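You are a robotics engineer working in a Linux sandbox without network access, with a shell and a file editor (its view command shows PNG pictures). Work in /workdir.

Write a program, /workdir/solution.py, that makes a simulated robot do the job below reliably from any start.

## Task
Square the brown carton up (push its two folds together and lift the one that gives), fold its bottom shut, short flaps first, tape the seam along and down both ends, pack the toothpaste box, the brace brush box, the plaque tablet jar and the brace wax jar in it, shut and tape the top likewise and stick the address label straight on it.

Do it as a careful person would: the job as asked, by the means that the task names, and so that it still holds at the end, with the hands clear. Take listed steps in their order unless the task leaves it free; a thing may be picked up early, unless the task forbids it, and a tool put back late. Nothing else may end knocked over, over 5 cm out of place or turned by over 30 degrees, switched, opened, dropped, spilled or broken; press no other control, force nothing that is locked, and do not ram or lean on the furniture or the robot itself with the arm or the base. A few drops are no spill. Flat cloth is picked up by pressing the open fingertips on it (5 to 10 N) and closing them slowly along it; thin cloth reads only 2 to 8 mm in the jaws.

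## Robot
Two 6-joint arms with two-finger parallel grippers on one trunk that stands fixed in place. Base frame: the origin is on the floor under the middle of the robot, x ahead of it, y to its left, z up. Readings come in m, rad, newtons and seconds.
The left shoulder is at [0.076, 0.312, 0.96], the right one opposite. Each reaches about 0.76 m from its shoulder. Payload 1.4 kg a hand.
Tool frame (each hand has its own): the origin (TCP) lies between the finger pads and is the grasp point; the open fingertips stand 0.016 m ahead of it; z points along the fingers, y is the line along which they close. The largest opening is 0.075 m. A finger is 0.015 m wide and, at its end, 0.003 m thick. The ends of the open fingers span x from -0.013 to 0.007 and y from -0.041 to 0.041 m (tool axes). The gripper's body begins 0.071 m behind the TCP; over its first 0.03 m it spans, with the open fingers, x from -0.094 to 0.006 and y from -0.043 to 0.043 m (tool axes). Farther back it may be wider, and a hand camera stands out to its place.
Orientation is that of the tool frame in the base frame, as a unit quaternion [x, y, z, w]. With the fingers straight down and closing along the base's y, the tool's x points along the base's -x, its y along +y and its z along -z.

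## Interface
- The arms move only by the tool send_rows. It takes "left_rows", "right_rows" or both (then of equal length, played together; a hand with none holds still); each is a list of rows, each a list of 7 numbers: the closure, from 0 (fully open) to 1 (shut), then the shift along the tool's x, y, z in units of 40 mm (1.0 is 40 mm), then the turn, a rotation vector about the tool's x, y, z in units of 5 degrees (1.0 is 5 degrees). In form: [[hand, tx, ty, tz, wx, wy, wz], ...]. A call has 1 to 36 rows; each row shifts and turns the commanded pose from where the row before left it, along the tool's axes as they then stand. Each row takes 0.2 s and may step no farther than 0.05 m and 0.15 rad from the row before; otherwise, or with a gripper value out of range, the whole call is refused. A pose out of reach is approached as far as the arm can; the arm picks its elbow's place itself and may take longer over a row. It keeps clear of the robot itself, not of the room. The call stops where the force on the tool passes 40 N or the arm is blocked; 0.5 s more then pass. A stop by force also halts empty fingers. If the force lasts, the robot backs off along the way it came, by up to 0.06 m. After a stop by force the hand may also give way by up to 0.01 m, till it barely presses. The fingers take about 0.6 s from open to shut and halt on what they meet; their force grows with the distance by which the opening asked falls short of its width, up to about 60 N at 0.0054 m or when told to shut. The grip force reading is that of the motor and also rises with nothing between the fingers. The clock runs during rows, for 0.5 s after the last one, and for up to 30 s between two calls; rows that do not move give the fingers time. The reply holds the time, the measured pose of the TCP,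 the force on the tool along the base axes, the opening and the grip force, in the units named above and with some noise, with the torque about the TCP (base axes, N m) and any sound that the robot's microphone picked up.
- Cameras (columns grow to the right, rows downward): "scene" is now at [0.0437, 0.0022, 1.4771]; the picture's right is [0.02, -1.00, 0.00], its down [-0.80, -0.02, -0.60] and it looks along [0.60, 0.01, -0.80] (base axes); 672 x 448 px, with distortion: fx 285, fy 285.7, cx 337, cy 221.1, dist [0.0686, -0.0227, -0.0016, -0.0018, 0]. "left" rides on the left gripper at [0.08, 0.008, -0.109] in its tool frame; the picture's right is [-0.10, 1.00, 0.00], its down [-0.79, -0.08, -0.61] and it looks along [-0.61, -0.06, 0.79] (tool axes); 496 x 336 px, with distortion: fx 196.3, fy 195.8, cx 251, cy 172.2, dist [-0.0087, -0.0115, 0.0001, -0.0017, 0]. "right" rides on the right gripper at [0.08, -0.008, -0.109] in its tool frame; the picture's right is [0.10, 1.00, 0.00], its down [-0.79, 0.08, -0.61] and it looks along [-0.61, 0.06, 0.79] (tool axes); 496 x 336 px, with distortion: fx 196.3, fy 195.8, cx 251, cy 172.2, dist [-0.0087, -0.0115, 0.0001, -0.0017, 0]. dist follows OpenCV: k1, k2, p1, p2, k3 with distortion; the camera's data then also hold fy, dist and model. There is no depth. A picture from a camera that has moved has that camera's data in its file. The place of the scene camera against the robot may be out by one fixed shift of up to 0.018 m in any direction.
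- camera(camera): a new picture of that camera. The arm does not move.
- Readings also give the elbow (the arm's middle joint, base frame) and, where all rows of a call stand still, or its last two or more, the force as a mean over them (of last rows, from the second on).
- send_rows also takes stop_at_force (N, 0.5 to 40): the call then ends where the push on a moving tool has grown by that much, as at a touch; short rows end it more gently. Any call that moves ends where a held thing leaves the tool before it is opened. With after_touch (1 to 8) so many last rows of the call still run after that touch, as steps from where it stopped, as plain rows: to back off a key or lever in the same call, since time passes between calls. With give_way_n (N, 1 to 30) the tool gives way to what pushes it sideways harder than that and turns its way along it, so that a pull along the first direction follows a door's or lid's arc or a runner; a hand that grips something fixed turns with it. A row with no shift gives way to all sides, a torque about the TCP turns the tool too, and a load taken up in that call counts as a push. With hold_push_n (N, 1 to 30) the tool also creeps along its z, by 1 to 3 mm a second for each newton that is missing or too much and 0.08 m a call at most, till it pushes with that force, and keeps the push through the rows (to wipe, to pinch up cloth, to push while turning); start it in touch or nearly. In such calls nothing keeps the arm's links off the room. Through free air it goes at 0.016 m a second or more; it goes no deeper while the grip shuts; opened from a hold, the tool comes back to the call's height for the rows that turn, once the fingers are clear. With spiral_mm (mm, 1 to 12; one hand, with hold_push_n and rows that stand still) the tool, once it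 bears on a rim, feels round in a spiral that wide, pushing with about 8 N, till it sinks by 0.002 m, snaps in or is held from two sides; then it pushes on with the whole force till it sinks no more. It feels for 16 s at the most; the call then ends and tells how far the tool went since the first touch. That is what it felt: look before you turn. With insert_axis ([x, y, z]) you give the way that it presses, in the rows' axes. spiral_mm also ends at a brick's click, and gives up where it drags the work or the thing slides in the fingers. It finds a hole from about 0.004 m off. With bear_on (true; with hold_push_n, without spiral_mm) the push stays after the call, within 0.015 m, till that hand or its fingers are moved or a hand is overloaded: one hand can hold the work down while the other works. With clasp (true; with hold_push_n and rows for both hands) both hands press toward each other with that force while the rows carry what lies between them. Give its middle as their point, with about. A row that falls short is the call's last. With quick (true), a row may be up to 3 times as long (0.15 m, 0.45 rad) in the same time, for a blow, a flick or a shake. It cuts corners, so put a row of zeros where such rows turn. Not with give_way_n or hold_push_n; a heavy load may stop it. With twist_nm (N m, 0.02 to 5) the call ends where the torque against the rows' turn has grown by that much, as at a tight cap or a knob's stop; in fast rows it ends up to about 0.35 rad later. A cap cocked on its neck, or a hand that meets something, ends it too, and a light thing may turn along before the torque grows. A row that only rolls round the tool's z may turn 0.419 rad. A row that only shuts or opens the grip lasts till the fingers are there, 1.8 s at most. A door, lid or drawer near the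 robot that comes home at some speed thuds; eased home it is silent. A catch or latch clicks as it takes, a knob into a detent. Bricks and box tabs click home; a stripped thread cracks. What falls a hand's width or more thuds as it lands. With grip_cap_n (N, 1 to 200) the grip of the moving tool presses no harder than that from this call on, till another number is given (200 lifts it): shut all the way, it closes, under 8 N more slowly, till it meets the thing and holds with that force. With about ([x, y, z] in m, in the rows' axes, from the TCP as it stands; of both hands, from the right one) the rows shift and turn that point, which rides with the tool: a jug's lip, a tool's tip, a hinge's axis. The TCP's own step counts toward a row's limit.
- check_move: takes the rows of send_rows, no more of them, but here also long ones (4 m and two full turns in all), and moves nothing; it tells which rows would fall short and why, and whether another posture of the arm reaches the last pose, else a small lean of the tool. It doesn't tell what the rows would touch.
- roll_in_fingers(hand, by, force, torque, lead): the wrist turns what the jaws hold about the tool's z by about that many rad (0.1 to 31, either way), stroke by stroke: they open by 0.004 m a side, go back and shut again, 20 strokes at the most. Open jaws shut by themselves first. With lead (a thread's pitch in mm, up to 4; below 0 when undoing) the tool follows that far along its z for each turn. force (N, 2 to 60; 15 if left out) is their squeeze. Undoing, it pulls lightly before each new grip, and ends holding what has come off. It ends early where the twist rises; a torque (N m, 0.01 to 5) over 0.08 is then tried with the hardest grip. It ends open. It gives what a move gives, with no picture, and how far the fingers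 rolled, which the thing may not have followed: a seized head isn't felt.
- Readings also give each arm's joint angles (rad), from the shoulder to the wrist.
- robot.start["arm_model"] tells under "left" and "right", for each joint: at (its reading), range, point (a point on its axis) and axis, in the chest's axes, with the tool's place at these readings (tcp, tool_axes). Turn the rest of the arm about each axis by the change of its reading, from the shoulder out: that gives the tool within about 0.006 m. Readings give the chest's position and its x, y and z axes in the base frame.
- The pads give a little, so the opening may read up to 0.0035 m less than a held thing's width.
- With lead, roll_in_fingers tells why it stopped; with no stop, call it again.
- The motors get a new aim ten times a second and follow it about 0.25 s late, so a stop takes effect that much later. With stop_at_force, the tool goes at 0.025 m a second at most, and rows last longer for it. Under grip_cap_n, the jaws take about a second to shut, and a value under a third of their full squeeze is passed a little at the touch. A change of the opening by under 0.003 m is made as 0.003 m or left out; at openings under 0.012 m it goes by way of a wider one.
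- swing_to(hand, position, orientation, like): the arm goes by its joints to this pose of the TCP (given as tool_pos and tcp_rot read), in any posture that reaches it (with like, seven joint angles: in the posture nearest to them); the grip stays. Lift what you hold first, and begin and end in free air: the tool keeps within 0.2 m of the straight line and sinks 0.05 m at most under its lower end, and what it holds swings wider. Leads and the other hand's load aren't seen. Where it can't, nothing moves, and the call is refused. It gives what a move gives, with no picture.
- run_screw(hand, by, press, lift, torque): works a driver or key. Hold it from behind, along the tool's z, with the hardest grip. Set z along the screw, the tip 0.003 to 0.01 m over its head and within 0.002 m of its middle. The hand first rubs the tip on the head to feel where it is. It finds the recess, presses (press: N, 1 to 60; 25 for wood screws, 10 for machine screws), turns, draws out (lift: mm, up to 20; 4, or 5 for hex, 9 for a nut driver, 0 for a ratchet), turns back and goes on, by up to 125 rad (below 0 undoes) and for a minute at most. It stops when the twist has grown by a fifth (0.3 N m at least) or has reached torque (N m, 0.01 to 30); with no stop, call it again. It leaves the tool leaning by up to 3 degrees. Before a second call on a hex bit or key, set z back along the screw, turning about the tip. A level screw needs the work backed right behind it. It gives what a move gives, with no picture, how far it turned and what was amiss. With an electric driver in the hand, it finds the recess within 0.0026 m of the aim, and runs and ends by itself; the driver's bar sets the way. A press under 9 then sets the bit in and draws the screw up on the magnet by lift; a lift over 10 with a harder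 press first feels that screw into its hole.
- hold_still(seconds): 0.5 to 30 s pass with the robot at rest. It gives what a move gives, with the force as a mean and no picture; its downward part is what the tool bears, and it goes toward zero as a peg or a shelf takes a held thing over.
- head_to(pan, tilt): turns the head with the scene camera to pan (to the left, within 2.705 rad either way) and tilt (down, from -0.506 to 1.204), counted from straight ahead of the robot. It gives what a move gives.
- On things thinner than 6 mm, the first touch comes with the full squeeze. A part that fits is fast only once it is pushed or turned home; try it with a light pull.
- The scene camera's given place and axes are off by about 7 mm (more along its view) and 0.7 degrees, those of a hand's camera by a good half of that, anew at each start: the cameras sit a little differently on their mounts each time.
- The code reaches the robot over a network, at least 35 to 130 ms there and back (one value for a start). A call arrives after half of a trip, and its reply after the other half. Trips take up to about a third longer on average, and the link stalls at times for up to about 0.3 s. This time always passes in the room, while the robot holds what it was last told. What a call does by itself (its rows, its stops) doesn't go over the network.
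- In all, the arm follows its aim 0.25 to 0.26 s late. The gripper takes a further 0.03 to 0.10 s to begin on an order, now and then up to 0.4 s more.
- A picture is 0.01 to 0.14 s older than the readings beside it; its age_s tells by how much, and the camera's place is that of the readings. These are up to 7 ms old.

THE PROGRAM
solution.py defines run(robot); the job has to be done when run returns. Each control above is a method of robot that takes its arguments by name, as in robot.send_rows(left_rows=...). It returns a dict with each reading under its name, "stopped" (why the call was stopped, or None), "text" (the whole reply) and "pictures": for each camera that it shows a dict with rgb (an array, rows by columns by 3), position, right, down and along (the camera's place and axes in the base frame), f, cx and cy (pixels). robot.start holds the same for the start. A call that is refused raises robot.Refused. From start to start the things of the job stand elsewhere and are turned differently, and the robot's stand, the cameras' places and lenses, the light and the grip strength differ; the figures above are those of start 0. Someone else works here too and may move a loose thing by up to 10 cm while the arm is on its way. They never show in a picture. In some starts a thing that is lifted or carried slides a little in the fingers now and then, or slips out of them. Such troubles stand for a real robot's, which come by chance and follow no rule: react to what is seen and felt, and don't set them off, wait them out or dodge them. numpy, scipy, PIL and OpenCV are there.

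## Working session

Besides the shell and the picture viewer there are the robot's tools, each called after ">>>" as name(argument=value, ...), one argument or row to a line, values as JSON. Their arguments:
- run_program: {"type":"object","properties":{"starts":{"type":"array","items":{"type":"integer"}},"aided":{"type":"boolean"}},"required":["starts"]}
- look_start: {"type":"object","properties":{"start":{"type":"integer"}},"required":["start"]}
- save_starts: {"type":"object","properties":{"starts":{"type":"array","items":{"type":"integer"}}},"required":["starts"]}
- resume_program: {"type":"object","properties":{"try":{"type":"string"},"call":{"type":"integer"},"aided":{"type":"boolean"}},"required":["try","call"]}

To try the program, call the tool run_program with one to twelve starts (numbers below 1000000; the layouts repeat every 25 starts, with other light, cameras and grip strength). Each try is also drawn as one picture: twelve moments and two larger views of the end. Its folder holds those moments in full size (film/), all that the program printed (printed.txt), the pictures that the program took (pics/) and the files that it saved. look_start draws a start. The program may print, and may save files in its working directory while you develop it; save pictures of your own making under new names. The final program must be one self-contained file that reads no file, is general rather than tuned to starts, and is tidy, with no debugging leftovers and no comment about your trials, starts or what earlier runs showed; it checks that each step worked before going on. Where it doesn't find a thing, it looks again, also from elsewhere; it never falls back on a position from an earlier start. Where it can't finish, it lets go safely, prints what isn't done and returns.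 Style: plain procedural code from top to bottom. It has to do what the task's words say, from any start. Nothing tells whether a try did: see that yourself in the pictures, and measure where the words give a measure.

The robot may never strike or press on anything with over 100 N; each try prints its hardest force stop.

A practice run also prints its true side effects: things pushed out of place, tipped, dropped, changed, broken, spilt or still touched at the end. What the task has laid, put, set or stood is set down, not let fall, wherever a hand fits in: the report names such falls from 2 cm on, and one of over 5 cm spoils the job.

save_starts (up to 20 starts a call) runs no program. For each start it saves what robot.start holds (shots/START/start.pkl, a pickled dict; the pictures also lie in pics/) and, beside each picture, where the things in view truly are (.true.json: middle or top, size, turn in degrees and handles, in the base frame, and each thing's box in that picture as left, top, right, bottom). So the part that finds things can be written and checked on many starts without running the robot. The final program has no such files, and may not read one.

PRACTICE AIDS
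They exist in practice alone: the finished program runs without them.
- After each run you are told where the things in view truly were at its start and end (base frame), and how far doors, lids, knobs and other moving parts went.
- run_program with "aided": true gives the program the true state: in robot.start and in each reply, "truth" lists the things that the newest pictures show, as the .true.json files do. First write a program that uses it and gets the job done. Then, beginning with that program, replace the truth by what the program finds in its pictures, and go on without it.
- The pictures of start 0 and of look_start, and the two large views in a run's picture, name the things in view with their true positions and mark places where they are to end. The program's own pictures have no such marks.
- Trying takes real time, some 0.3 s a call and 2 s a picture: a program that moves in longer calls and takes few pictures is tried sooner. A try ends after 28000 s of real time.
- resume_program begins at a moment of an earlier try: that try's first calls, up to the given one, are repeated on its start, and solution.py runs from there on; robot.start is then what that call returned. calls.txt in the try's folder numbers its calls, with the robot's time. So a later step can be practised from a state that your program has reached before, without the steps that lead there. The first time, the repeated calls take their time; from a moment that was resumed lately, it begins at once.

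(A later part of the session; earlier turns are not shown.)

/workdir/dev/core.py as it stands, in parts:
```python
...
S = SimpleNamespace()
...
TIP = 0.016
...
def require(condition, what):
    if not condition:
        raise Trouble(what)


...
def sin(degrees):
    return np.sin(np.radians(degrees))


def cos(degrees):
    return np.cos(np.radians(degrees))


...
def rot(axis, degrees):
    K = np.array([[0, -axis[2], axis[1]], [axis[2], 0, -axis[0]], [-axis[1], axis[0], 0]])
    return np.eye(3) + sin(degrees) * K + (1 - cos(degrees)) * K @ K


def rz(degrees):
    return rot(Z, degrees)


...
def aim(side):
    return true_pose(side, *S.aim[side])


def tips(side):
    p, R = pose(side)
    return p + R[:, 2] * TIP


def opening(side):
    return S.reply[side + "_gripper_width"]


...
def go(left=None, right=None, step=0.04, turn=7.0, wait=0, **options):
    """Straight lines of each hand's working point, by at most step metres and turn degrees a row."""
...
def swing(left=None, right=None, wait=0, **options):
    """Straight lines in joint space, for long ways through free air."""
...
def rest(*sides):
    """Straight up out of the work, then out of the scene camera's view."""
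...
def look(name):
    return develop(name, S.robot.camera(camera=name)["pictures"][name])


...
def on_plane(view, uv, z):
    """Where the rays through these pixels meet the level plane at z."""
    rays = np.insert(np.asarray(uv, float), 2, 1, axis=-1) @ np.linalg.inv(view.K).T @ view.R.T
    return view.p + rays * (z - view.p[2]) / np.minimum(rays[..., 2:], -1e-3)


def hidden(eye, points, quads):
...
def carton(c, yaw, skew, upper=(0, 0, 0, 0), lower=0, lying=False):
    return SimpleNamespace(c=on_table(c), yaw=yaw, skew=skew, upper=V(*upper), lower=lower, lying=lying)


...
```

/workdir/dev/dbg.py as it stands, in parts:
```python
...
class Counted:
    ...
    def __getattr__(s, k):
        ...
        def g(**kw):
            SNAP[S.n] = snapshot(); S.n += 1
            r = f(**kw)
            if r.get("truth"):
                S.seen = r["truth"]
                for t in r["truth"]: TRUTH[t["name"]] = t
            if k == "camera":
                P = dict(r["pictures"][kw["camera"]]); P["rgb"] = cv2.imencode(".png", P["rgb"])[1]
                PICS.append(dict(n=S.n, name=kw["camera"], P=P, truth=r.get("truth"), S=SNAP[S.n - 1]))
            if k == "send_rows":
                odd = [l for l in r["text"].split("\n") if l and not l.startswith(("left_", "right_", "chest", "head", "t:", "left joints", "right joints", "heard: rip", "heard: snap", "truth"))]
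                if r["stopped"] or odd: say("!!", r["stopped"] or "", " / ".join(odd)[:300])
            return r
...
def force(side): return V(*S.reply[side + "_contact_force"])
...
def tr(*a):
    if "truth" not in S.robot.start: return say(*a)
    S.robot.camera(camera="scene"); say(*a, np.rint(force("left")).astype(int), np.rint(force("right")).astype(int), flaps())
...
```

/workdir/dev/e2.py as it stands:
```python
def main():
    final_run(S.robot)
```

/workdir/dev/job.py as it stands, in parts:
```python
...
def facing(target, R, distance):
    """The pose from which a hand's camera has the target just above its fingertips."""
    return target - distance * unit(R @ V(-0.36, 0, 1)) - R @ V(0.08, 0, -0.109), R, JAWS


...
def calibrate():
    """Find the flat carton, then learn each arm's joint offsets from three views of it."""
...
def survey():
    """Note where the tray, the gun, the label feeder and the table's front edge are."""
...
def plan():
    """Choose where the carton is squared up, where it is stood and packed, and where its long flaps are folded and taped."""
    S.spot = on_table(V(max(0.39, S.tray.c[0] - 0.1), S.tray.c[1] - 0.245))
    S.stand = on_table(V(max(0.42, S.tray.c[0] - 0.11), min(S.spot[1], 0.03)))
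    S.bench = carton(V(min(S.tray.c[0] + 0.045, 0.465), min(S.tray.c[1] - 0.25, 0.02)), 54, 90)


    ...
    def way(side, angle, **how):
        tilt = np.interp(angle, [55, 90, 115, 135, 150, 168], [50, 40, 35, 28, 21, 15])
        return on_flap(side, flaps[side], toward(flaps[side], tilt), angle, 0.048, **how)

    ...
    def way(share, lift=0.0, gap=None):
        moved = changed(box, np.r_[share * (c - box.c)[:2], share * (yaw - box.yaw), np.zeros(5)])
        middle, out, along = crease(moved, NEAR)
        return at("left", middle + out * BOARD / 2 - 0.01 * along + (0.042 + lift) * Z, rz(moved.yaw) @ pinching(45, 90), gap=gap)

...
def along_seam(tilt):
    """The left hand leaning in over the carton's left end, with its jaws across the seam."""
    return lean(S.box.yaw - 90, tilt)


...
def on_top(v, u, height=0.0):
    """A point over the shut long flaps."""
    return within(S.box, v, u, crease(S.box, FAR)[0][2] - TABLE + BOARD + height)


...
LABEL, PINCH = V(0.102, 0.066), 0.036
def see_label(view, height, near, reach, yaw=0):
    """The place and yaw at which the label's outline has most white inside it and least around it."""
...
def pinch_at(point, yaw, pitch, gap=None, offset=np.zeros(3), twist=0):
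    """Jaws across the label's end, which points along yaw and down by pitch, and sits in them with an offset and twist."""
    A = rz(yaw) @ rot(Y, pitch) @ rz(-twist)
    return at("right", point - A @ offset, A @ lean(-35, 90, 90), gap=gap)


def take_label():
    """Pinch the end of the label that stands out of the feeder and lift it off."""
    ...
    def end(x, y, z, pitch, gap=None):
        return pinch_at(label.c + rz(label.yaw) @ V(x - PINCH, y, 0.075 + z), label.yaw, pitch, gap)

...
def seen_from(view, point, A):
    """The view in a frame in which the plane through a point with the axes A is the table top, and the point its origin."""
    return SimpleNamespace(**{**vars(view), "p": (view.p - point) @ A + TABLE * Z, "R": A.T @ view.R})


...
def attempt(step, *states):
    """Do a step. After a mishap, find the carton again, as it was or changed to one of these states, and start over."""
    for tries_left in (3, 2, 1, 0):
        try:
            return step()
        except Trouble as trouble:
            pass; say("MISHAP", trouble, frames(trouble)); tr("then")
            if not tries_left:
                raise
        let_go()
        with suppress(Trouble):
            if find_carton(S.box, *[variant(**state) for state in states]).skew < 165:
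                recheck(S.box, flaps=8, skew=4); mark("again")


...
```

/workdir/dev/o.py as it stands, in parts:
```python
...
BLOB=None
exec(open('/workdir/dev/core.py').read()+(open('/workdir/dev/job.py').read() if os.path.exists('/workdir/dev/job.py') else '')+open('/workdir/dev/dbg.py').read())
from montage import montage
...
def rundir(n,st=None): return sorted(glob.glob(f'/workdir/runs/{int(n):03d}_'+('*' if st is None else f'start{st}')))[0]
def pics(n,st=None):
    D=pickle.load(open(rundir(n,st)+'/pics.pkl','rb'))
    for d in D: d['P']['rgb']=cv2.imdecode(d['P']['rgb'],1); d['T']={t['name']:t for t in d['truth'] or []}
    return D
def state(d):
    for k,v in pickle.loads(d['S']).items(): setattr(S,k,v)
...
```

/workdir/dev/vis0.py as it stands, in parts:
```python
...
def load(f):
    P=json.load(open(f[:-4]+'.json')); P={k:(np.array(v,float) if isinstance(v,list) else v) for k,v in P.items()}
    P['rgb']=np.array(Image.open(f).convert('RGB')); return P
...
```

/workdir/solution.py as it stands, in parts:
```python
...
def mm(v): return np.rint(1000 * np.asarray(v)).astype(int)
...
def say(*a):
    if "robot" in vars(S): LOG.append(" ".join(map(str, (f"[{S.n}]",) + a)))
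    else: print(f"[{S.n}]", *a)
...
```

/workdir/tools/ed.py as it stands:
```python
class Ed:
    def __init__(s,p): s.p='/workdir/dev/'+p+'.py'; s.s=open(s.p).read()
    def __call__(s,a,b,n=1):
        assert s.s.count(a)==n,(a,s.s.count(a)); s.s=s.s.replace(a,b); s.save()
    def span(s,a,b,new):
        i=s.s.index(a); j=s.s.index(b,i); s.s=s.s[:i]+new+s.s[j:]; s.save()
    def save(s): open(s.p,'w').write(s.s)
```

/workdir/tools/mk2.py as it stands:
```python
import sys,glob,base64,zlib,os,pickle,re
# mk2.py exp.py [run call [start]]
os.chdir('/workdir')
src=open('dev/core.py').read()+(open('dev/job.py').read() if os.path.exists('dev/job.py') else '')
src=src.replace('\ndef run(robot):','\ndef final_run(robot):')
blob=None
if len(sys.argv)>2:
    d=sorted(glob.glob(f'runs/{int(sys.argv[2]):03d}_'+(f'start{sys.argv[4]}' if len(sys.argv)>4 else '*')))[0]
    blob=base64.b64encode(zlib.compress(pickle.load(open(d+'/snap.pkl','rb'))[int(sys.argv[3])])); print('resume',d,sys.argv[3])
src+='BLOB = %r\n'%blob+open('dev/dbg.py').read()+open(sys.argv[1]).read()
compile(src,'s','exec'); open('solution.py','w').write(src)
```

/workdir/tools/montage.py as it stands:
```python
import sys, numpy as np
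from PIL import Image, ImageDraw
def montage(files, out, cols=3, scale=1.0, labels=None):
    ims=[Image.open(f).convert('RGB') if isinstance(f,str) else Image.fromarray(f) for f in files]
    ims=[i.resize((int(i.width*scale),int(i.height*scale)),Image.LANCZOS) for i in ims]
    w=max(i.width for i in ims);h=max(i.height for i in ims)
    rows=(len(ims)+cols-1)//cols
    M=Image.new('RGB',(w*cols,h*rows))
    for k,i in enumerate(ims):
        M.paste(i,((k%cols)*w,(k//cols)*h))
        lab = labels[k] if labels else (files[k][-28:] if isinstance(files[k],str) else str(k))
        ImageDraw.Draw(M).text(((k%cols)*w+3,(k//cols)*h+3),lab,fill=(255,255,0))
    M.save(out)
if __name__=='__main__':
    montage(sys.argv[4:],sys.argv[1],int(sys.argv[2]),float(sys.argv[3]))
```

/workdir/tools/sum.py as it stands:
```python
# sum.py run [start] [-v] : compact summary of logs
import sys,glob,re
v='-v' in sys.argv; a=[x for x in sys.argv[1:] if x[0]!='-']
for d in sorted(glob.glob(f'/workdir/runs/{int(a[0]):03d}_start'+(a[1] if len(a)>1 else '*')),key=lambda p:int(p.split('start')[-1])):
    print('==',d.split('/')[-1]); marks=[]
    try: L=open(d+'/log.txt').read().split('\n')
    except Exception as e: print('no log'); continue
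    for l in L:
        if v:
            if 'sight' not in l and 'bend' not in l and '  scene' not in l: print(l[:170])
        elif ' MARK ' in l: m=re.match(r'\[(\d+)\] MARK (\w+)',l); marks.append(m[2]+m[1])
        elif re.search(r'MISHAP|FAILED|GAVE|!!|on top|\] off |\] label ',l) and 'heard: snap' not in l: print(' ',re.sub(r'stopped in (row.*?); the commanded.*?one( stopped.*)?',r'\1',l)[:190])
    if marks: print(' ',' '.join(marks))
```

```bash
cd /workdir && cat > tools/final.py <<'E'
# final.py [out] : the program without the development traces
import re,sys,ast
src=open('/workdir/dev/core.py').read()+open('/workdir/dev/job.py').read()
src='\n'.join(re.sub(r'; (tr\(|say\(|mark\(|S\.round).*','',l) for l in src.split('\n'))
src=re.sub(r'except Trouble as trouble:\n\s+pass\n','except Trouble:\n',src)
tree=ast.parse(src)
import builtins
names={n.id for n in ast.walk(tree) if isinstance(n,ast.Name) and isinstance(n.ctx,ast.Load)}
bound={n.id for n in ast.walk(tree) if isinstance(n,ast.Name) and isinstance(n.ctx,ast.Store)}|{n.name for n in ast.walk(tree) if isinstance(n,(ast.FunctionDef,ast.ClassDef,ast.ExceptHandler))}|{n.arg for n in ast.walk(tree) if isinstance(n,ast.arg)}|{(a.asname or a.name) for n in ast.walk(tree) if isinstance(n,(ast.Import,ast.ImportFrom)) for a in n.names}
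print('undefined:',names-bound-set(dir(builtins)),'unused:',bound-names-{None,'_','run'},'lines:',src.count('\n'),'longest:',max(map(len,src.split('\n'))))
open(sys.argv[1] if len(sys.argv)>1 else '/workdir/solution.py','w').write(src)
E
cat > tmp/e.py <<'E'
import sys; sys.path.insert(0,'/workdir/tools')
from ed import Ed
c=Ed('core'); j=Ed('job')
j('(0.055, 0.059)','(0.043, 0.048)')
j('''    closer = see_label(look("right"), 0.075, label.c, 0.02, label.yaw); say("  closer", closer and (mm(closer.c), closer.yaw, round(closer.score, 2)))
''','''    label = see_label(look("right"), 0.075, label.c, 0.015, label.yaw); say("  closer", label and (mm(label.c), label.yaw, round(label.score, 2)))
    require(label, "the label has moved")
''')
E
python3 tmp/e.py; python3 tools/final.py tmp/final.py; python3 tools/mk2.py dev/e2.py
```

```text
undefined: set() unused: {'on_plane'} lines: 1659 longest: 222
```

>>> run_program(
  starts=[3],
  aided=true,
)

```text
start 3: the program ran to its end; ended at 1213 s after 653 calls; force stops 1, the hardest at 40 N; side effects: none; picture: runs/092_start3/film.png
truly, at the start (base frame, m): brown carton middle [0.452, 0.008, 0.742], turned -101.0 degrees; toothpaste box middle [0.608, 0.24, 0.759], turned -90.0 degrees; brown carton inside top [0.408, 0.017, 0.813], turned -101.0 degrees; brace brush box middle [0.525, 0.24, 0.755], turned -90.0 degrees; plaque tablet jar middle [0.43, 0.28, 0.764], turned -90.0 degrees; brace wax jar middle [0.43, 0.202, 0.76], turned -90.0 degrees; address label middle [0.483, -0.469, 0.815], turned -89.0 degrees; brown carton back bottom flap middle [0.341, -0.113, 0.751], turned to 0.0 degrees (shut 90.0, open 0.0); brown carton front bottom flap middle [0.367, 0.024, 0.742],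 turned to 0.0 degrees (shut 90.0, open 0.0); brown carton back wall middle [0.426, -0.129, 0.751], turned to 178.0 degrees (shut 90.0, open 0.0); brown carton left bottom flap middle [0.377, 0.053, 0.748], turned to 0.0 degrees (shut 90.0, open 0.0); folded teal t-shirt middle [0.494, 0.482, 0.792], turned -90.0 degrees; folded teal t-shirt middle [0.495, 0.483, 0.771], turned -89.0 degrees; folded teal t-shirt middle [0.499, 0.476, 0.75], turned -91.0 degrees; brown carton left wall middle [0.458, 0.038, 0.748], turned to 2.0 degrees (shut 90.0, open 0.0); brown carton back top flap middle [0.51, -0.146, 0.751], turned to 0.0 degrees (shut 90.0, open 0.0)
truly, at the end (base frame, m): brown carton middle [0.521, 0.055, 0.792], turned -37.0 degrees; brown carton inside top [0.478, -0.002, 0.748], turned -37.0 degrees; address label middle [0.355, -0.464, 0.74], turned 80.0 degrees; folded teal t-shirt middle [0.494, 0.482, 0.792], turned -90.0 degrees; folded teal t-shirt middle [0.495, 0.483, 0.771], turned -89.0 degrees; label feeder middle [0.515, -0.468, 0.777], turned -89.0 degrees; folded teal t-shirt middle [0.499, 0.476, 0.75], turned -91.0 degrees; red tape gun middle [0.508, -0.319, 0.769], turned -5.0 degrees; white goods tray middle [0.51, 0.24, 0.745], turned -90.0 degrees
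truly, parts that move: brown carton back bottom flap turns from 90 (shut) to 0 (open) degrees: 0 at the start, -18.1 to 90.4 on the way, 90 at the end; brown carton front bottom flap turns from 90 (shut) to 0 (open) degrees: 0 at the start, -1.5 to 90.4 on the way, 90.1 at the end; brown carton back wall turns from 90 (shut) to 0 (open) degrees: 178 at the start, 45 to 178 on the way, 92.8 at the end; brown carton left bottom flap turns from 90 (shut) to 0 (open) degrees: 0 at the start, 0 to 163.5 on the way, 89.8 at the end; brown carton left wall turns from 90 (shut) to 0 (open) degrees: 2 at the start, 2 to 135 on the way, 87.2 at the end; brown carton back top flap turns from 90 (shut) to 0 (open) degrees: 0 at the start, -1 to 90.4 on the way, 90.3 at the end; brown carton left top flap turns from 90 (shut) to 0 (open) degrees: 0 at the start, 0 to 164 on the way, 90.6 at the end; brown carton front top flap turns from 90 (shut) to 0 (open) degrees: 0 at the start, -16.5 to 90.4 on the way, 90.3 at the end
Stopped because the label is not to be seen on its feeder. Not done: labelling it.
```

```bash
cd /workdir; python3 tools/sum.py 92
```

```text
== 092_start3
  [260] off [ -2 139 -52] rrrrrrrrrrrrrrrrs [ 0  0 19] [ 0 -2 -5] BBF=90 FBF=90 LBF=91 LW=87 RBF=91 |[428 -63 861] -36 90
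  [304] !! row 5 (left hand): the held thing left the tool
  [556] off [ -2 140 -48] rrrrrrrrrrrrrrrrrs [-1  1 19] [ 0 -2 -5] BTF=90 FTF=90 LTF=91 LW=87 RTF=91 |[521  55 792] -37 90
  [586] !! row 4 (right hand): the force on the tool passed its limit at 40 N (the readings are from after the stop) stops so far: 1, the hardest at 40 N / row 4 (right hand): the force on the
  [586] MISHAP a move was cut short (row 4 (right hand): the force on the tool passed its limit at 40 N (the readings are from after the stop)) stick_label:1549 take_label:1530 grip:306
  [588] !!  stops so far: 1, the hardest at 40 N
  [589] !!  stops so far: 1, the hardest at 40 N
  [592] !!  stops so far: 1, the hardest at 40 N
  [594] !!  stops so far: 1, the hardest at 40 N
  [596] !!  stops so far: 1, the hardest at 40 N
  [597] !!  stops so far: 1, the hardest at 40 N
  [599] !!  stops so far: 1, the hardest at 40 N
  [601] !!  stops so far: 1, the hardest at 40 N
  [603] !!  stops so far: 1, the hardest at 40 N
  [605] !!  stops so far: 1, the hardest at 40 N
  [606] MISHAP the label has moved stick_label:1549 take_label:1527
  [608] !!  stops so far: 1, the hardest at 40 N
  [609] !!  stops so far: 1, the hardest at 40 N
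  [612] !!  stops so far: 1, the hardest at 40 N
  [614] !!  stops so far: 1, the hardest at 40 N
  [616] !!  stops so far: 1, the hardest at 40 N
  [617] !!  stops so far: 1, the hardest at 40 N
  [619] !!  stops so far: 1, the hardest at 40 N
  [621] !!  stops so far: 1, the hardest at 40 N
  [623] !!  stops so far: 1, the hardest at 40 N
  [625] !!  stops so far: 1, the hardest at 40 N
  [627] !!  stops so far: 1, the hardest at 40 N
  [628] MISHAP the label is not to be seen on its feeder stick_label:1549 take_label:1520
  [632] !!  stops so far: 1, the hardest at 40 N
  [634] !!  stops so far: 1, the hardest at 40 N
  [636] !!  stops so far: 1, the hardest at 40 N
  [637] !!  stops so far: 1, the hardest at 40 N
  [639] !!  stops so far: 1, the hardest at 40 N
  [641] !!  stops so far: 1, the hardest at 40 N
  [643] !!  stops so far: 1, the hardest at 40 N
  [645] !!  stops so far: 1, the hardest at 40 N
  [647] !!  stops so far: 1, the hardest at 40 N
  [649] !!  stops so far: 1, the hardest at 40 N
  [651] !!  stops so far: 1, the hardest at 40 N
  [652] MISHAP the label is not to be seen on its feeder stick_label:1549 take_label:1520
  [653] GAVE UP the label is not to be seen on its feeder
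  cal19 square71 stand90 broken127 short141 turn157 near178 far205 tape270 tumble300 stand320 toothpaste338 brace357 plaque376 brace395 filled402 broken435 short449 turn465 near488 far513 tape566 gun579 again596 again616 again636
```

```bash
cd /workdir; sed -i 's/"heard: snap", "truth"))/"heard: snap", "truth", "stops so far"))/' dev/dbg.py; sed -n '/MARK gun/,/MARK again/p' runs/092_start3/log.txt | grep -v "stops so far: 1, the hardest at 40 N$" | cut -c1-150; cat > tmp/a.py <<'E'
exec(open('/workdir/dev/o.py').read())
sn=pickle.load(open(rundir(92,3)+'/snap.pkl','rb'))
for n in range(583,588):
    state({'S':sn[n]}); print(n,mm(tips('right')),mm(aim('right')[0]+TIP*aim('right')[1][:,2]),round(opening('right'),4),force('right'),S.reply['right_grip_force'])
print(mm(S.feeder.c),S.feeder.yaw)
D=pics(92,3); L=[d for d in D if 579<d['n']<608 and (d['name']=='right' or d['n']==587)]
for d in L: print(d['n'],d['name'],[(k,mm(t['centre']),t['yaw'],t['size'],t['tilt']) for k,t in d['T'].items() if 'label' in k])
montage([d['P']['rgb'] if d['name']!='scene' else d['P']['rgb'][60:396,176:] for d in L[:6]],'/workdir/tmp/m.png',3,1,[f"{d['n']}" for d in L[:6]])
E
python3 tmp/a.py
```

```text
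[579] MARK gun [470  -7] yaw 52.5 skew 88.0 [90 90 90 90] err [-10  -4   0]  |[521  55 792] -37 90
[581]   label [ 470 -476  740] 1.0
[583]   closer (array([ 470, -476,  740]), np.float64(2.0), 0.71)
[586] !! stopped in row 4 (right hand): the force on the tool passed its limit at 40 N (the readings are from after the stop); the commanded pose is n
[586] MISHAP a move was cut short (stopped in row 4 (right hand): the force on the tool passed its limit at 40 N (the readings are from after the stop
[587] then [ 0 -1 -1] [0 1 0] BTF=90 RTF=91 |[521  55 792] -37 90
[590]   scene ['-5/31', '-6/28', '-8/28', '-11/24', '-14/14'] 0.57
[591]   scene ['-7/31', '-8/27', '-8/27', '-11/25', '-20/14'] 0.60
[593]   sight left 12/0.40/30 [-1 -1  1] [-0.2  0.1 -0.1] [1 1]
[595]   sight right 24/0.57/54 [-1  1  2] [-0.1  0.2  0.1] [0 0]
[596] MARK again [470  -7] yaw 52.3 skew 87.5 [90 90 90 90] err [-10  -3   0]  |[521  55 792] -37 90
583 [ 400 -467  860] [ 404 -467  865] 0.0498 [0.2 0.3 0.3] 0.1
584 [ 430 -477  809] [ 434 -477  812] 0.0498 [-1.6  0.1  0.7] 0.1
585 [ 430 -477  812] [ 433 -477  819] 0.0148 [-0.3 -0.1 -1.3] 0.1
586 [ 441 -481  832] [ 441 -481  832] 0.0003 [0.  0.7 0.1] 20.4
587 [ 441 -481  832] [ 441 -481  832] 0.0003 [0.  0.7 0.1] 20.4
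[ 508 -471  740] -88.93907503715315
581 right [('address label', array([ 483, -469,  815]), -89.0, [0.066, 0.102, 0.0], 0), ('label feeder', array([ 515, -468,  777]), -89.0, [0.12, 0.118, 0.075], 0)]
583 right [('address label', array([ 483, -469,  815]), -89.0, [0.066, 0.102, 0.0], 0), ('label feeder', array([ 515, -468,  777]), -89.0, [0.12, 0.118, 0.075], 0)]
587 scene [('address label', array([ 495, -471,  828]), -88.0, [0.066, 0.102, 0.0], 0), ('label feeder', array([ 515, -468,  777]), -89.0, [0.12, 0.118, 0.075], 0)]
595 right [('address label', array([ 436, -111,  974]), 52.0, [0.066, 0.102, 0.0], 89)]
598 right [('address label', array([ 444, -508,  849]), 11.0, [0.066, 0.102, 0.0], 93), ('label feeder', array([ 515, -468,  777]), -89.0, [0.12, 0.118, 0.075], 0)]
602 right [('address label', array([ 394, -582,  841]), 64.0, [0.066, 0.102, 0.0], 97), ('label feeder', array([ 515, -468,  777]), -89.0, [0.12, 0.118, 0.075], 0)]
604 right [('address label', array([ 353, -625,  839]), 38.0, [0.066, 0.102, 0.0], 96), ('label feeder', array([ 515, -468,  777]), -89.0, [0.12, 0.118, 0.075], 0)]
606 right [('address label', array([ 285, -596,  808]), -30.0, [0.066, 0.102, 0.0], 102), ('label feeder', array([ 515, -468,  777]), -89.0, [0.12, 0.118, 0.075], 0)]
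```

View /workdir/tmp/m.png

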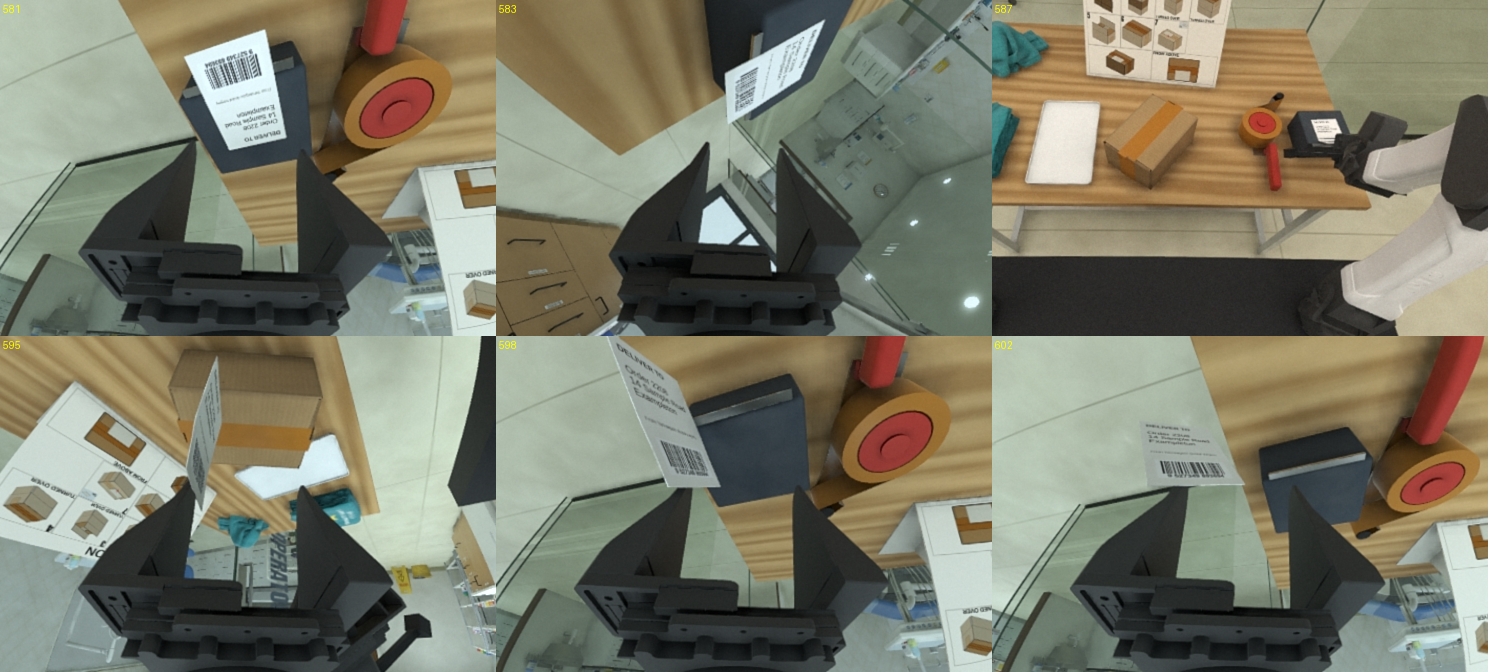

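```bash
cd /workdir
cat > tmp/e.py <<'E'
import sys; sys.path.insert(0,'/workdir/tools')
from ed import Ed
c=Ed('core'); j=Ed('job')
c('''            goal = (*way[min(i, len(way) - 1)], None)
''','''            goal = (*way[min(i, len(way) - 1)][:2 if S.held[side] else 3], None)
''')
c('''    """Lead the hands through their way points together; leg says how one way point leads to the next."""''',
  '''    """Lead the hands through their way points together; leg says how one leads to the next. Jaws that hold a thing stay shut."""''')
c('''    go(**{side: (*aim(side), gap)}, wait=wait, grip_cap_n=cap)
    S.held[side] = thing
''','''    try:
        go(**{side: (*aim(side), gap)}, wait=wait, grip_cap_n=cap)
    finally:
        S.held[side] = thing
''')
c.span('def on_plane(','def hidden(','')
j('''"""Pinch the end of the label that stands out of the feeder and lift it off."""''','''"""Raise the end of the label that stands out of the feeder on the lower finger, pinch it there and lift it off."""''')
j('''    go(right=[end(-0.015, 0.005, 0.006, 48), end(0, 0, -0.003, 48)], step=0.01)
    go(right=end(-0.001, 0, 0.004, 48, 0.015), step=0.004)
''','''    go(right=[end(-0.015, 0.005, 0.008, 48), end(0.002, 0, -0.002, 48)], step=0.01); tr("under", mm(tips("right") - label.c))
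    go(right=[end(0.006, 0, 0.002, 48, 0.041), end(0.01, 0, 0.006, 48, 0.032)], step=0.003, wait=2); tr("touch", mm(tips("right") - label.c), mm(TRUTH.get("address label", {}).get("centre", 0)))
    go(right=[end(0.009, 0, 0.014, 48, 0.025), end(0.008, 0, 0.022, 48, 0.015)], step=0.004)
''')
j('''end(-0.015, 0, 0.03, 55), end(-0.02, 0, 0.12, 55)''','''end(-0.005, 0, 0.045, 55), end(-0.02, 0, 0.12, 55)''')
j('''mm(tips("right")), TRUTH.get("address label", {}).get("centre"))''','''mm(tips("right") - label.c), mm(TRUTH.get("address label", {}).get("centre", 0)))''')
E
python3 tmp/e.py; cat > dev/e3.py <<'E'
def main():
    rest(); S.robot.head_to(pan=0.0, tilt=1.05); calibrate(); survey(); plan()
    S.box = carton(S.bench.c, 54, 90, np.full(4, 90.0), lower=90)
    take_label()
    length = LABEL[0] / 2 + PINCH
    swing(left=facing(on_top(-0.03, 0.09, 0.07), along_seam(20), 0.25))
    swing(right=pinch_at(on_top(-0.03, 0.06 + LABEL[0] / 2 - length * cos(65), length * sin(65) + 0.025), S.box.yaw + 90, 62), wait=3)
    A = rz(S.box.yaw + 90) @ rot(Y, 66)
    label = see_label(seen_from(look("left"), tips("right") + PINCH * A[:, 0], A), 0, np.zeros(3), 0.03)
    say("in hand", label and (mm(label.c), label.yaw, round(label.score, 2)))
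E
python3 tools/mk2.py dev/e3.py
```

```text
(no output)
```

>>> run_program(
  starts=[3,9,7,17],
  aided=true,
)

```text
start 3: the program ran to its end; ended at 64 s after 34 calls; force stops 0; side effects: pk label is still touched; picture: runs/093_start3/film.png
truly, at the start (base frame, m): brown carton middle [0.452, 0.008, 0.742], turned -101.0 degrees; toothpaste box middle [0.608, 0.24, 0.759], turned -90.0 degrees; brown carton inside top [0.408, 0.017, 0.813], turned -101.0 degrees; brace brush box middle [0.525, 0.24, 0.755], turned -90.0 degrees; plaque tablet jar middle [0.43, 0.28, 0.764], turned -90.0 degrees; brace wax jar middle [0.43, 0.202, 0.76], turned -90.0 degrees; address label middle [0.483, -0.469, 0.815], turned -89.0 degrees; brown carton back bottom flap middle [0.341, -0.113, 0.751], turned to 0.0 degrees (shut 90.0, open 0.0); brown carton front bottom flap middle [0.367, 0.024, 0.742], turned to 0.0 degrees (shut 90.0, open 0.0); brown carton back wall middle [0.426, -0.129, 0.751], turned to 178.0 degrees (shut 90.0, open 0.0); brown carton left bottom flap middle [0.377, 0.053, 0.748], turned to 0.0 degrees (shut 90.0, open 0.0); folded teal t-shirt middle [0.494, 0.482, 0.792], turned -90.0 degrees; folded teal t-shirt middle [0.495, 0.483, 0.771], turned -89.0 degrees; folded teal t-shirt middle [0.499, 0.476, 0.75], turned -91.0 degrees; brown carton left wall middle [0.458, 0.038, 0.748], turned to 2.0 degrees (shut 90.0, open 0.0); brown carton back top flap middle [0.51, -0.146, 0.751], turned to 0.0 degrees (shut 90.0, open 0.0)
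truly, at the end (base frame, m): toothpaste box middle [0.608, 0.24, 0.759], turned -90.0 degrees; brown carton inside top [0.408, 0.017, 0.813], turned -101.0 degrees; brace brush box middle [0.525, 0.24, 0.755], turned -90.0 degrees; plaque tablet jar middle [0.43, 0.28, 0.764], turned -90.0 degrees; brace wax jar middle [0.43, 0.202, 0.76], turned -90.0 degrees; address label middle [0.389, 0.017, 0.914], turned 54.0 degrees; brown carton left bottom flap middle [0.377, 0.053, 0.748], turned to 0.0 degrees (shut 90.0, open 0.0); brown carton front bottom flap middle [0.367, 0.024, 0.742], turned to 0.0 degrees (shut 90.0, open 0.0); brown carton left wall middle [0.458, 0.038, 0.748], turned to 2.0 degrees (shut 90.0, open 0.0); brown carton back bottom flap middle [0.341, -0.113, 0.751], turned to 0.0 degrees (shut 90.0, open 0.0); brown carton back wall middle [0.426, -0.129, 0.751], turned to 178.0 degrees (shut 90.0, open 0.0); brown carton left top flap middle [0.539, 0.022, 0.748], turned to 0.0 degrees (shut 90.0, open 0.0); brown carton front top flap middle [0.537, -0.008, 0.742], turned to 0.0 degrees (shut 90.0, open 0.0); brown carton back top flap middle [0.51, -0.146, 0.751], turned to 0.0 degrees (shut 90.0, open 0.0); white goods tray middle [0.51, 0.24, 0.745], turned -90.0 degrees; red tape gun middle [0.505, -0.318, 0.769], turned -3.0 degrees
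truly, parts that move: brown carton back bottom flap turns from 90 (shut) to 0 (open) degrees: 0 at the start, 0 to 0 on the way, 0 at the end; brown carton front bottom flap turns from 90 (shut) to 0 (open) degrees: 0 at the start, 0 to 0 on the way, 0 at the end; brown carton back wall turns from 90 (shut) to 0 (open) degrees: 178 at the start, 178 to 178 on the way, 178 at the end; brown carton left bottom flap turns from 90 (shut) to 0 (open) degrees: 0 at the start, 0 to 0 on the way, 0 at the end; brown carton left wall turns from 90 (shut) to 0 (open) degrees: 2 at the start, 2 to 2 on the way, 2 at the end; brown carton back top flap turns from 90 (shut) to 0 (open) degrees: 0 at the start, 0 to 0 on the way, 0 at the end; brown carton left top flap turns from 90 (shut) to 0 (open) degrees: 0 at the start, 0 to 0 on the way, 0 at the end; brown carton front top flap turns from 90 (shut) to 0 (open) degrees: 0 at the start, 0 to 0 on the way, 0 at the end

start 9: the program ran to its end; ended at 63 s after 34 calls; force stops 0; side effects: pk label is still touched; picture: runs/093_start9/film.png
truly, at the start (base frame, m): brown carton middle [0.381, -0.007, 0.742], turned -86.0 degrees; toothpaste box middle [0.508, 0.24, 0.759], turned -90.0 degrees; brown carton inside top [0.337, -0.01, 0.813], turned -86.0 degrees; brace brush box middle [0.425, 0.24, 0.755], turned -90.0 degrees; plaque tablet jar middle [0.33, 0.28, 0.764], turned -90.0 degrees; brace wax jar middle [0.33, 0.202, 0.76], turned -90.0 degrees; address label middle [0.422, -0.474, 0.815], turned -89.0 degrees; brown carton back bottom flap middle [0.304, -0.152, 0.751], turned to 0.0 degrees (shut 90.0, open 0.0); white goods tray middle [0.41, 0.24, 0.745], turned -90.0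 degrees; brown carton front bottom flap middle [0.295, -0.012, 0.742], turned to 0.0 degrees (shut 90.0, open 0.0); brown carton left bottom flap middle [0.297, 0.018, 0.748], turned to 0.0 degrees (shut 90.0, open 0.0); brown carton back wall middle [0.39, -0.146, 0.751], turned to 178.0 degrees (shut 90.0, open 0.0); brown carton left wall middle [0.379, 0.023, 0.748], turned to 2.0 degrees (shut 90.0, open 0.0); brown carton back top flap middle [0.476, -0.141, 0.751], turned to 0.0 degrees (shut 90.0, open 0.0); folded teal t-shirt middle [0.394, 0.482, 0.792], turned -90.0 degrees; brown carton front top flap middle [0.467, -0.001, 0.742], turned to 0.0 degrees (shut 90.0, open 0.0)
truly, at the end (base frame, m): brown carton middle [0.381, -0.007, 0.742], turned -86.0 degrees; toothpaste box middle [0.508, 0.24, 0.759], turned -90.0 degrees; brown carton inside top [0.337, -0.01, 0.813], turned -86.0 degrees; brace brush box middle [0.425, 0.24, 0.755], turned -90.0 degrees; plaque tablet jar middle [0.33, 0.28, 0.764], turned -90.0 degrees; brace wax jar middle [0.33, 0.202, 0.76], turned -90.0 degrees; address label middle [0.364, 0.023, 0.909], turned 53.0 degrees; brown carton left wall middle [0.379, 0.023, 0.748], turned to 2.0 degrees (shut 90.0, open 0.0); brown carton left bottom flap middle [0.297, 0.018, 0.748], turned to 0.0 degrees (shut 90.0, open 0.0); brown carton left top flap middle [0.462, 0.028, 0.748], turned to 0.0 degrees (shut 90.0, open 0.0); brown carton front bottom flap middle [0.295, -0.012, 0.742], turned to 0.0 degrees (shut 90.0, open 0.0); brown carton front top flap middle [0.467, -0.001, 0.742], turned to 0.0 degrees (shut 90.0, open 0.0); brown carton back wall middle [0.39, -0.146, 0.751], turned to 178.0 degrees (shut 90.0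, open 0.0); brown carton back bottom flap middle [0.304, -0.152, 0.751], turned to 0.0 degrees (shut 90.0, open 0.0); brown carton back top flap middle [0.476, -0.141, 0.751], turned to 0.0 degrees (shut 90.0, open 0.0); white goods tray middle [0.41, 0.24, 0.745], turned -90.0 degrees
truly, parts that move: brown carton back bottom flap turns from 90 (shut) to 0 (open) degrees: 0 at the start, 0 to 0 on the way, 0 at the end; brown carton front bottom flap turns from 90 (shut) to 0 (open) degrees: 0 at the start, 0 to 0 on the way, 0 at the end; brown carton left bottom flap turns from 90 (shut) to 0 (open) degrees: 0 at the start, 0 to 0 on the way, 0 at the end; brown carton back wall turns from 90 (shut) to 0 (open) degrees: 178 at the start, 178 to 178 on the way, 178 at the end; brown carton left wall turns from 90 (shut) to 0 (open) degrees: 2 at the start, 2 to 2 on the way, 2 at the end; brown carton back top flap turns from 90 (shut) to 0 (open) degrees: 0 at the start, 0 to 0 on the way, 0 at the end; brown carton front top flap turns from 90 (shut) to 0 (open) degrees: 0 at the start, 0 to 0 on the way, 0 at the end; brown carton left top flap turns from 90 (shut) to 0 (open) degrees: 0 at the start, 0 to 0 on the way, 0 at the end

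start 7: the program ran to its end; ended at 71 s after 34 calls; force stops 0; side effects: pk label is still touched; picture: runs/093_start7/film.png
truly, at the start (base frame, m): brown carton middle [0.526, 0.094, 0.742], turned -76.0 degrees; toothpaste box middle [0.658, 0.34, 0.759], turned -90.0 degrees; brown carton inside top [0.483, 0.083, 0.813], turned -76.0 degrees; brace brush box middle [0.575, 0.34, 0.755], turned -90.0 degrees; plaque tablet jar middle [0.48, 0.38, 0.764], turned -90.0 degrees; brace wax jar middle [0.48, 0.302, 0.76], turned -90.0 degrees; address label middle [0.427, -0.38, 0.815], turned -88.0 degrees; brown carton back bottom flap middle [0.475, -0.063, 0.751], turned to 0.0 degrees (shut 90.0, open 0.0); brown carton front bottom flap middle [0.442, 0.073, 0.742], turned to 0.0 degrees (shut 90.0, open 0.0); brown carton left bottom flap middle [0.439, 0.104, 0.748], turned to 0.0 degrees (shut 90.0, open 0.0); folded teal t-shirt middle [0.544, 0.582, 0.792], turned -90.0 degrees; folded teal t-shirt middle [0.545, 0.583, 0.771], turned -89.0 degrees; folded teal t-shirt middle [0.549, 0.576, 0.75], turned -91.0 degrees; brown carton back wall middle [0.559, -0.042, 0.751], turned to 178.0 degrees (shut 90.0, open 0.0); brown carton left wall middle [0.519, 0.123, 0.748], turned to 2.0 degrees (shut 90.0, open 0.0); red tape gun middle [0.545, -0.209, 0.769], turned 3.0 degrees
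truly, at the end (base frame, m): toothpaste box middle [0.658, 0.34, 0.759], turned -90.0 degrees; brown carton inside top [0.483, 0.083, 0.813], turned -76.0 degrees; brace brush box middle [0.575, 0.34, 0.755], turned -90.0 degrees; plaque tablet jar middle [0.48, 0.38, 0.764], turned -90.0 degrees; brace wax jar middle [0.48, 0.302, 0.76], turned -90.0 degrees; address label middle [0.381, 0.05, 0.91], turned 53.0 degrees; brown carton front bottom flap middle [0.442, 0.073, 0.742], turned to 0.0 degrees (shut 90.0, open 0.0); brown carton left bottom flap middle [0.439, 0.104, 0.748], turned to 0.0 degrees (shut 90.0, open 0.0); brown carton back bottom flap middle [0.475, -0.063, 0.751], turned to 0.0 degrees (shut 90.0, open 0.0); brown carton left wall middle [0.519, 0.123, 0.748], turned to 2.0 degrees (shut 90.0, open 0.0); brown carton back wall middle [0.559, -0.042, 0.751], turned to 178.0 degrees (shut 90.0, open 0.0); brown carton left top flap middle [0.599, 0.142, 0.748], turned to 0.0 degrees (shut 90.0, open 0.0); brown carton front top flap middle [0.61, 0.114, 0.742], turned to 0.0 degrees (shut 90.0, open 0.0); brown carton back top flap middle [0.643, -0.022, 0.751], turned to 0.0 degrees (shut 90.0, open 0.0); red tape gun middle [0.545, -0.209, 0.769], turned 3.0 degrees; white goods tray middle [0.56, 0.34, 0.745], turned -90.0 degrees
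truly, parts that move: brown carton back bottom flap turns from 90 (shut) to 0 (open) degrees: 0 at the start, 0 to 0 on the way, 0 at the end; brown carton front bottom flap turns from 90 (shut) to 0 (open) degrees: 0 at the start, 0 to 0 on the way, 0 at the end; brown carton left bottom flap turns from 90 (shut) to 0 (open) degrees: 0 at the start, 0 to 0 on the way, 0 at the end; brown carton back wall turns from 90 (shut) to 0 (open) degrees: 178 at the start, 178 to 178 on the way, 178 at the end; brown carton left wall turns from 90 (shut) to 0 (open) degrees: 2 at the start, 2 to 2 on the way, 2 at the end; brown carton left top flap turns from 90 (shut) to 0 (open) degrees: 0 at the start, 0 to 0 on the way, 0 at the end; brown carton front top flap turns from 90 (shut) to 0 (open) degrees: 0 at the start, 0 to 0 on the way, 0 at the end; brown carton back top flap turns from 90 (shut) to 0 (open) degrees: 0 at the start, 0 to 0 on the way, 0 at the end

start 17: the program ran to its end; ended at 63 s after 34 calls; force stops 0; side effects: pk label is still touched; picture: runs/093_start17/film.png
truly, at the start (base frame, m): brown carton middle [0.441, -0.041, 0.742], turned -80.0 degrees; toothpaste box middle [0.558, 0.19, 0.759], turned -90.0 degrees; brown carton inside top [0.397, -0.048, 0.813], turned -80.0 degrees; brace brush box middle [0.475, 0.19, 0.755], turned -90.0 degrees; plaque tablet jar middle [0.38, 0.23, 0.764], turned -90.0 degrees; brace wax jar middle [0.38, 0.152, 0.76], turned -90.0 degrees; address label middle [0.396, -0.533, 0.815], turned -81.0 degrees; folded teal t-shirt middle [0.444, 0.432, 0.792], turned -90.0 degrees; brown carton left bottom flap middle [0.354, -0.025, 0.748], turned to 0.0 degrees (shut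 90.0, open 0.0); brown carton front bottom flap middle [0.356, -0.055, 0.742], turned to 0.0 degrees (shut 90.0, open 0.0); folded teal t-shirt middle [0.445, 0.433, 0.771], turned -89.0 degrees; brown carton back bottom flap middle [0.379, -0.193, 0.751], turned to 0.0 degrees (shut 90.0, open 0.0); folded teal t-shirt middle [0.449, 0.426, 0.75], turned -91.0 degrees; brown carton left wall middle [0.436, -0.011, 0.748], turned to 2.0 degrees (shut 90.0, open 0.0); brown carton back wall middle [0.464, -0.179, 0.751], turned to 178.0 degrees (shut 90.0, open 0.0); brown carton left top flap middle [0.517, 0.003, 0.748], turned to 0.0 degrees (shut 90.0, open 0.0)
truly, at the end (base frame, m): toothpaste box middle [0.558, 0.19, 0.759], turned -90.0 degrees; brown carton inside top [0.397, -0.048, 0.813], turned -80.0 degrees; brace brush box middle [0.475, 0.19, 0.755], turned -90.0 degrees; plaque tablet jar middle [0.38, 0.23, 0.764], turned -90.0 degrees; brace wax jar middle [0.38, 0.152, 0.76], turned -90.0 degrees; address label middle [0.369, -0.031, 0.916], turned 54.0 degrees; brown carton left bottom flap middle [0.354, -0.025, 0.748], turned to 0.0 degrees (shut 90.0, open 0.0); brown carton front bottom flap middle [0.356, -0.055, 0.742], turned to 0.0 degrees (shut 90.0, open 0.0); brown carton left wall middle [0.436, -0.011, 0.748], turned to 2.0 degrees (shut 90.0, open 0.0); brown carton back bottom flap middle [0.379, -0.193, 0.751], turned to 0.0 degrees (shut 90.0, open 0.0); brown carton left top flap middle [0.517, 0.003, 0.748], turned to 0.0 degrees (shut 90.0, open 0.0); brown carton back wall middle [0.464, -0.179, 0.751], turned to 178.0 degrees (shut 90.0, open 0.0); brown carton front top flap middle [0.526, -0.026, 0.742], turned to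 0.0 degrees (shut 90.0, open 0.0); brown carton back top flap middle [0.55, -0.164, 0.751], turned to 0.0 degrees (shut 90.0, open 0.0); white goods tray middle [0.46, 0.19, 0.745], turned -90.0 degrees; red tape gun middle [0.475, -0.371, 0.769], turned -1.0 degrees
truly, parts that move: brown carton left bottom flap turns from 90 (shut) to 0 (open) degrees: 0 at the start, 0 to 0 on the way, 0 at the end; brown carton front bottom flap turns from 90 (shut) to 0 (open) degrees: 0 at the start, 0 to 0 on the way, 0 at the end; brown carton back bottom flap turns from 90 (shut) to 0 (open) degrees: 0 at the start, 0 to 0 on the way, 0 at the end; brown carton left wall turns from 90 (shut) to 0 (open) degrees: 2 at the start, 2 to 2 on the way, 2 at the end; brown carton back wall turns from 90 (shut) to 0 (open) degrees: 178 at the start, 178 to 178 on the way, 178 at the end; brown carton left top flap turns from 90 (shut) to 0 (open) degrees: 0 at the start, 0 to 0 on the way, 0 at the end; brown carton front top flap turns from 90 (shut) to 0 (open) degrees: 0 at the start, 0 to 0 on the way, 0 at the end; brown carton back top flap turns from 90 (shut) to 0 (open) degrees: 0 at the start, 0 to 0 on the way, 0 at the end
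```

```bash
cd /workdir; python3 tools/sum.py 93 -v | cut -c1-110
```

```text
== 093_start3
[21]   label [ 468 -473  740] 1.0
[23]   closer (array([ 470, -476,  740]), np.float64(0.0), 0.7)
[25] under [-35   0  72] [ 0  1 -1] [-1  0  0]  |[452   8 742] -101 0
[27] touch [-31  -1  75] [ 483 -469  817] [0 1 0] [-1 -1  0]  |[452   8 742] -101 0
[30] pinched 0.0009 [-33   0  91] [ 489 -469  829] [0 0 0] [-1  0  0]  |[452   8 742] -101 0
[34] in hand (array([  2,  -6, 740]), np.float64(1.0), 0.71)

== 093_start7
[21]   label [ 424 -377  740] 2.0
[23]   closer (array([ 419, -374,  740]), np.float64(3.0), 0.68)
[25] under [-36  -2  72] [0 0 0] [-1  0  1]  |[526  94 742] -76 0
[27] touch [-29  -2  79] [ 427 -380  816] [ 1  0 -1] [0 1 0]  |[526  94 742] -76 0
[30] pinched 0.0005 [-31  -2  93] [ 433 -379  828] [0 0 1] [-1  0  0]  |[526  94 742] -76 0
[34] in hand (array([  9,  -5, 740]), np.float64(-1.0), 0.71)

== 093_start9
[21]   label [ 431 -474  740] 2.0
[23]   closer (array([ 429, -474,  740]), np.float64(2.0), 0.75)
[25] under [-37  -1  72] [-1  0  1] [0 1 2]  |[381  -7 742] -86 0
[27] touch [-29   0  78] [ 422 -474  817] [0 1 1] [0 0 0]  |[381  -7 742] -86 0
[30] pinched 0.0003 [-32  -1  94] [ 429 -473  828] [0 0 0] [-1  0  0]  |[381  -7 742] -86 0
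[34] in hand (array([ 12,  -9, 740]), np.float64(-1.0), 0.66)

== 093_start17
[21]   label [ 402 -538  740] 9.0
[23]   closer (array([ 402, -539,  740]), np.float64(9.0), 0.68)
[25] under [-35  -5  72] [0 1 0] [0 1 2]  |[441 -41 742] -80 0
[27] touch [-29  -4  77] [ 396 -533  817] [0 0 1] [-1  0  0]  |[441 -41 742] -80 0
[30] pinched 0.0007 [-27  -4  96] [ 404 -532  831] [0 1 0] [-1  0  0]  |[441 -41 742] -80 0
[34] in hand (array([  3,  -8, 740]), np.float64(-1.0), 0.73)
```

```bash
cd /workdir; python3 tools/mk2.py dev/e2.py
```

```text
(no output)
```

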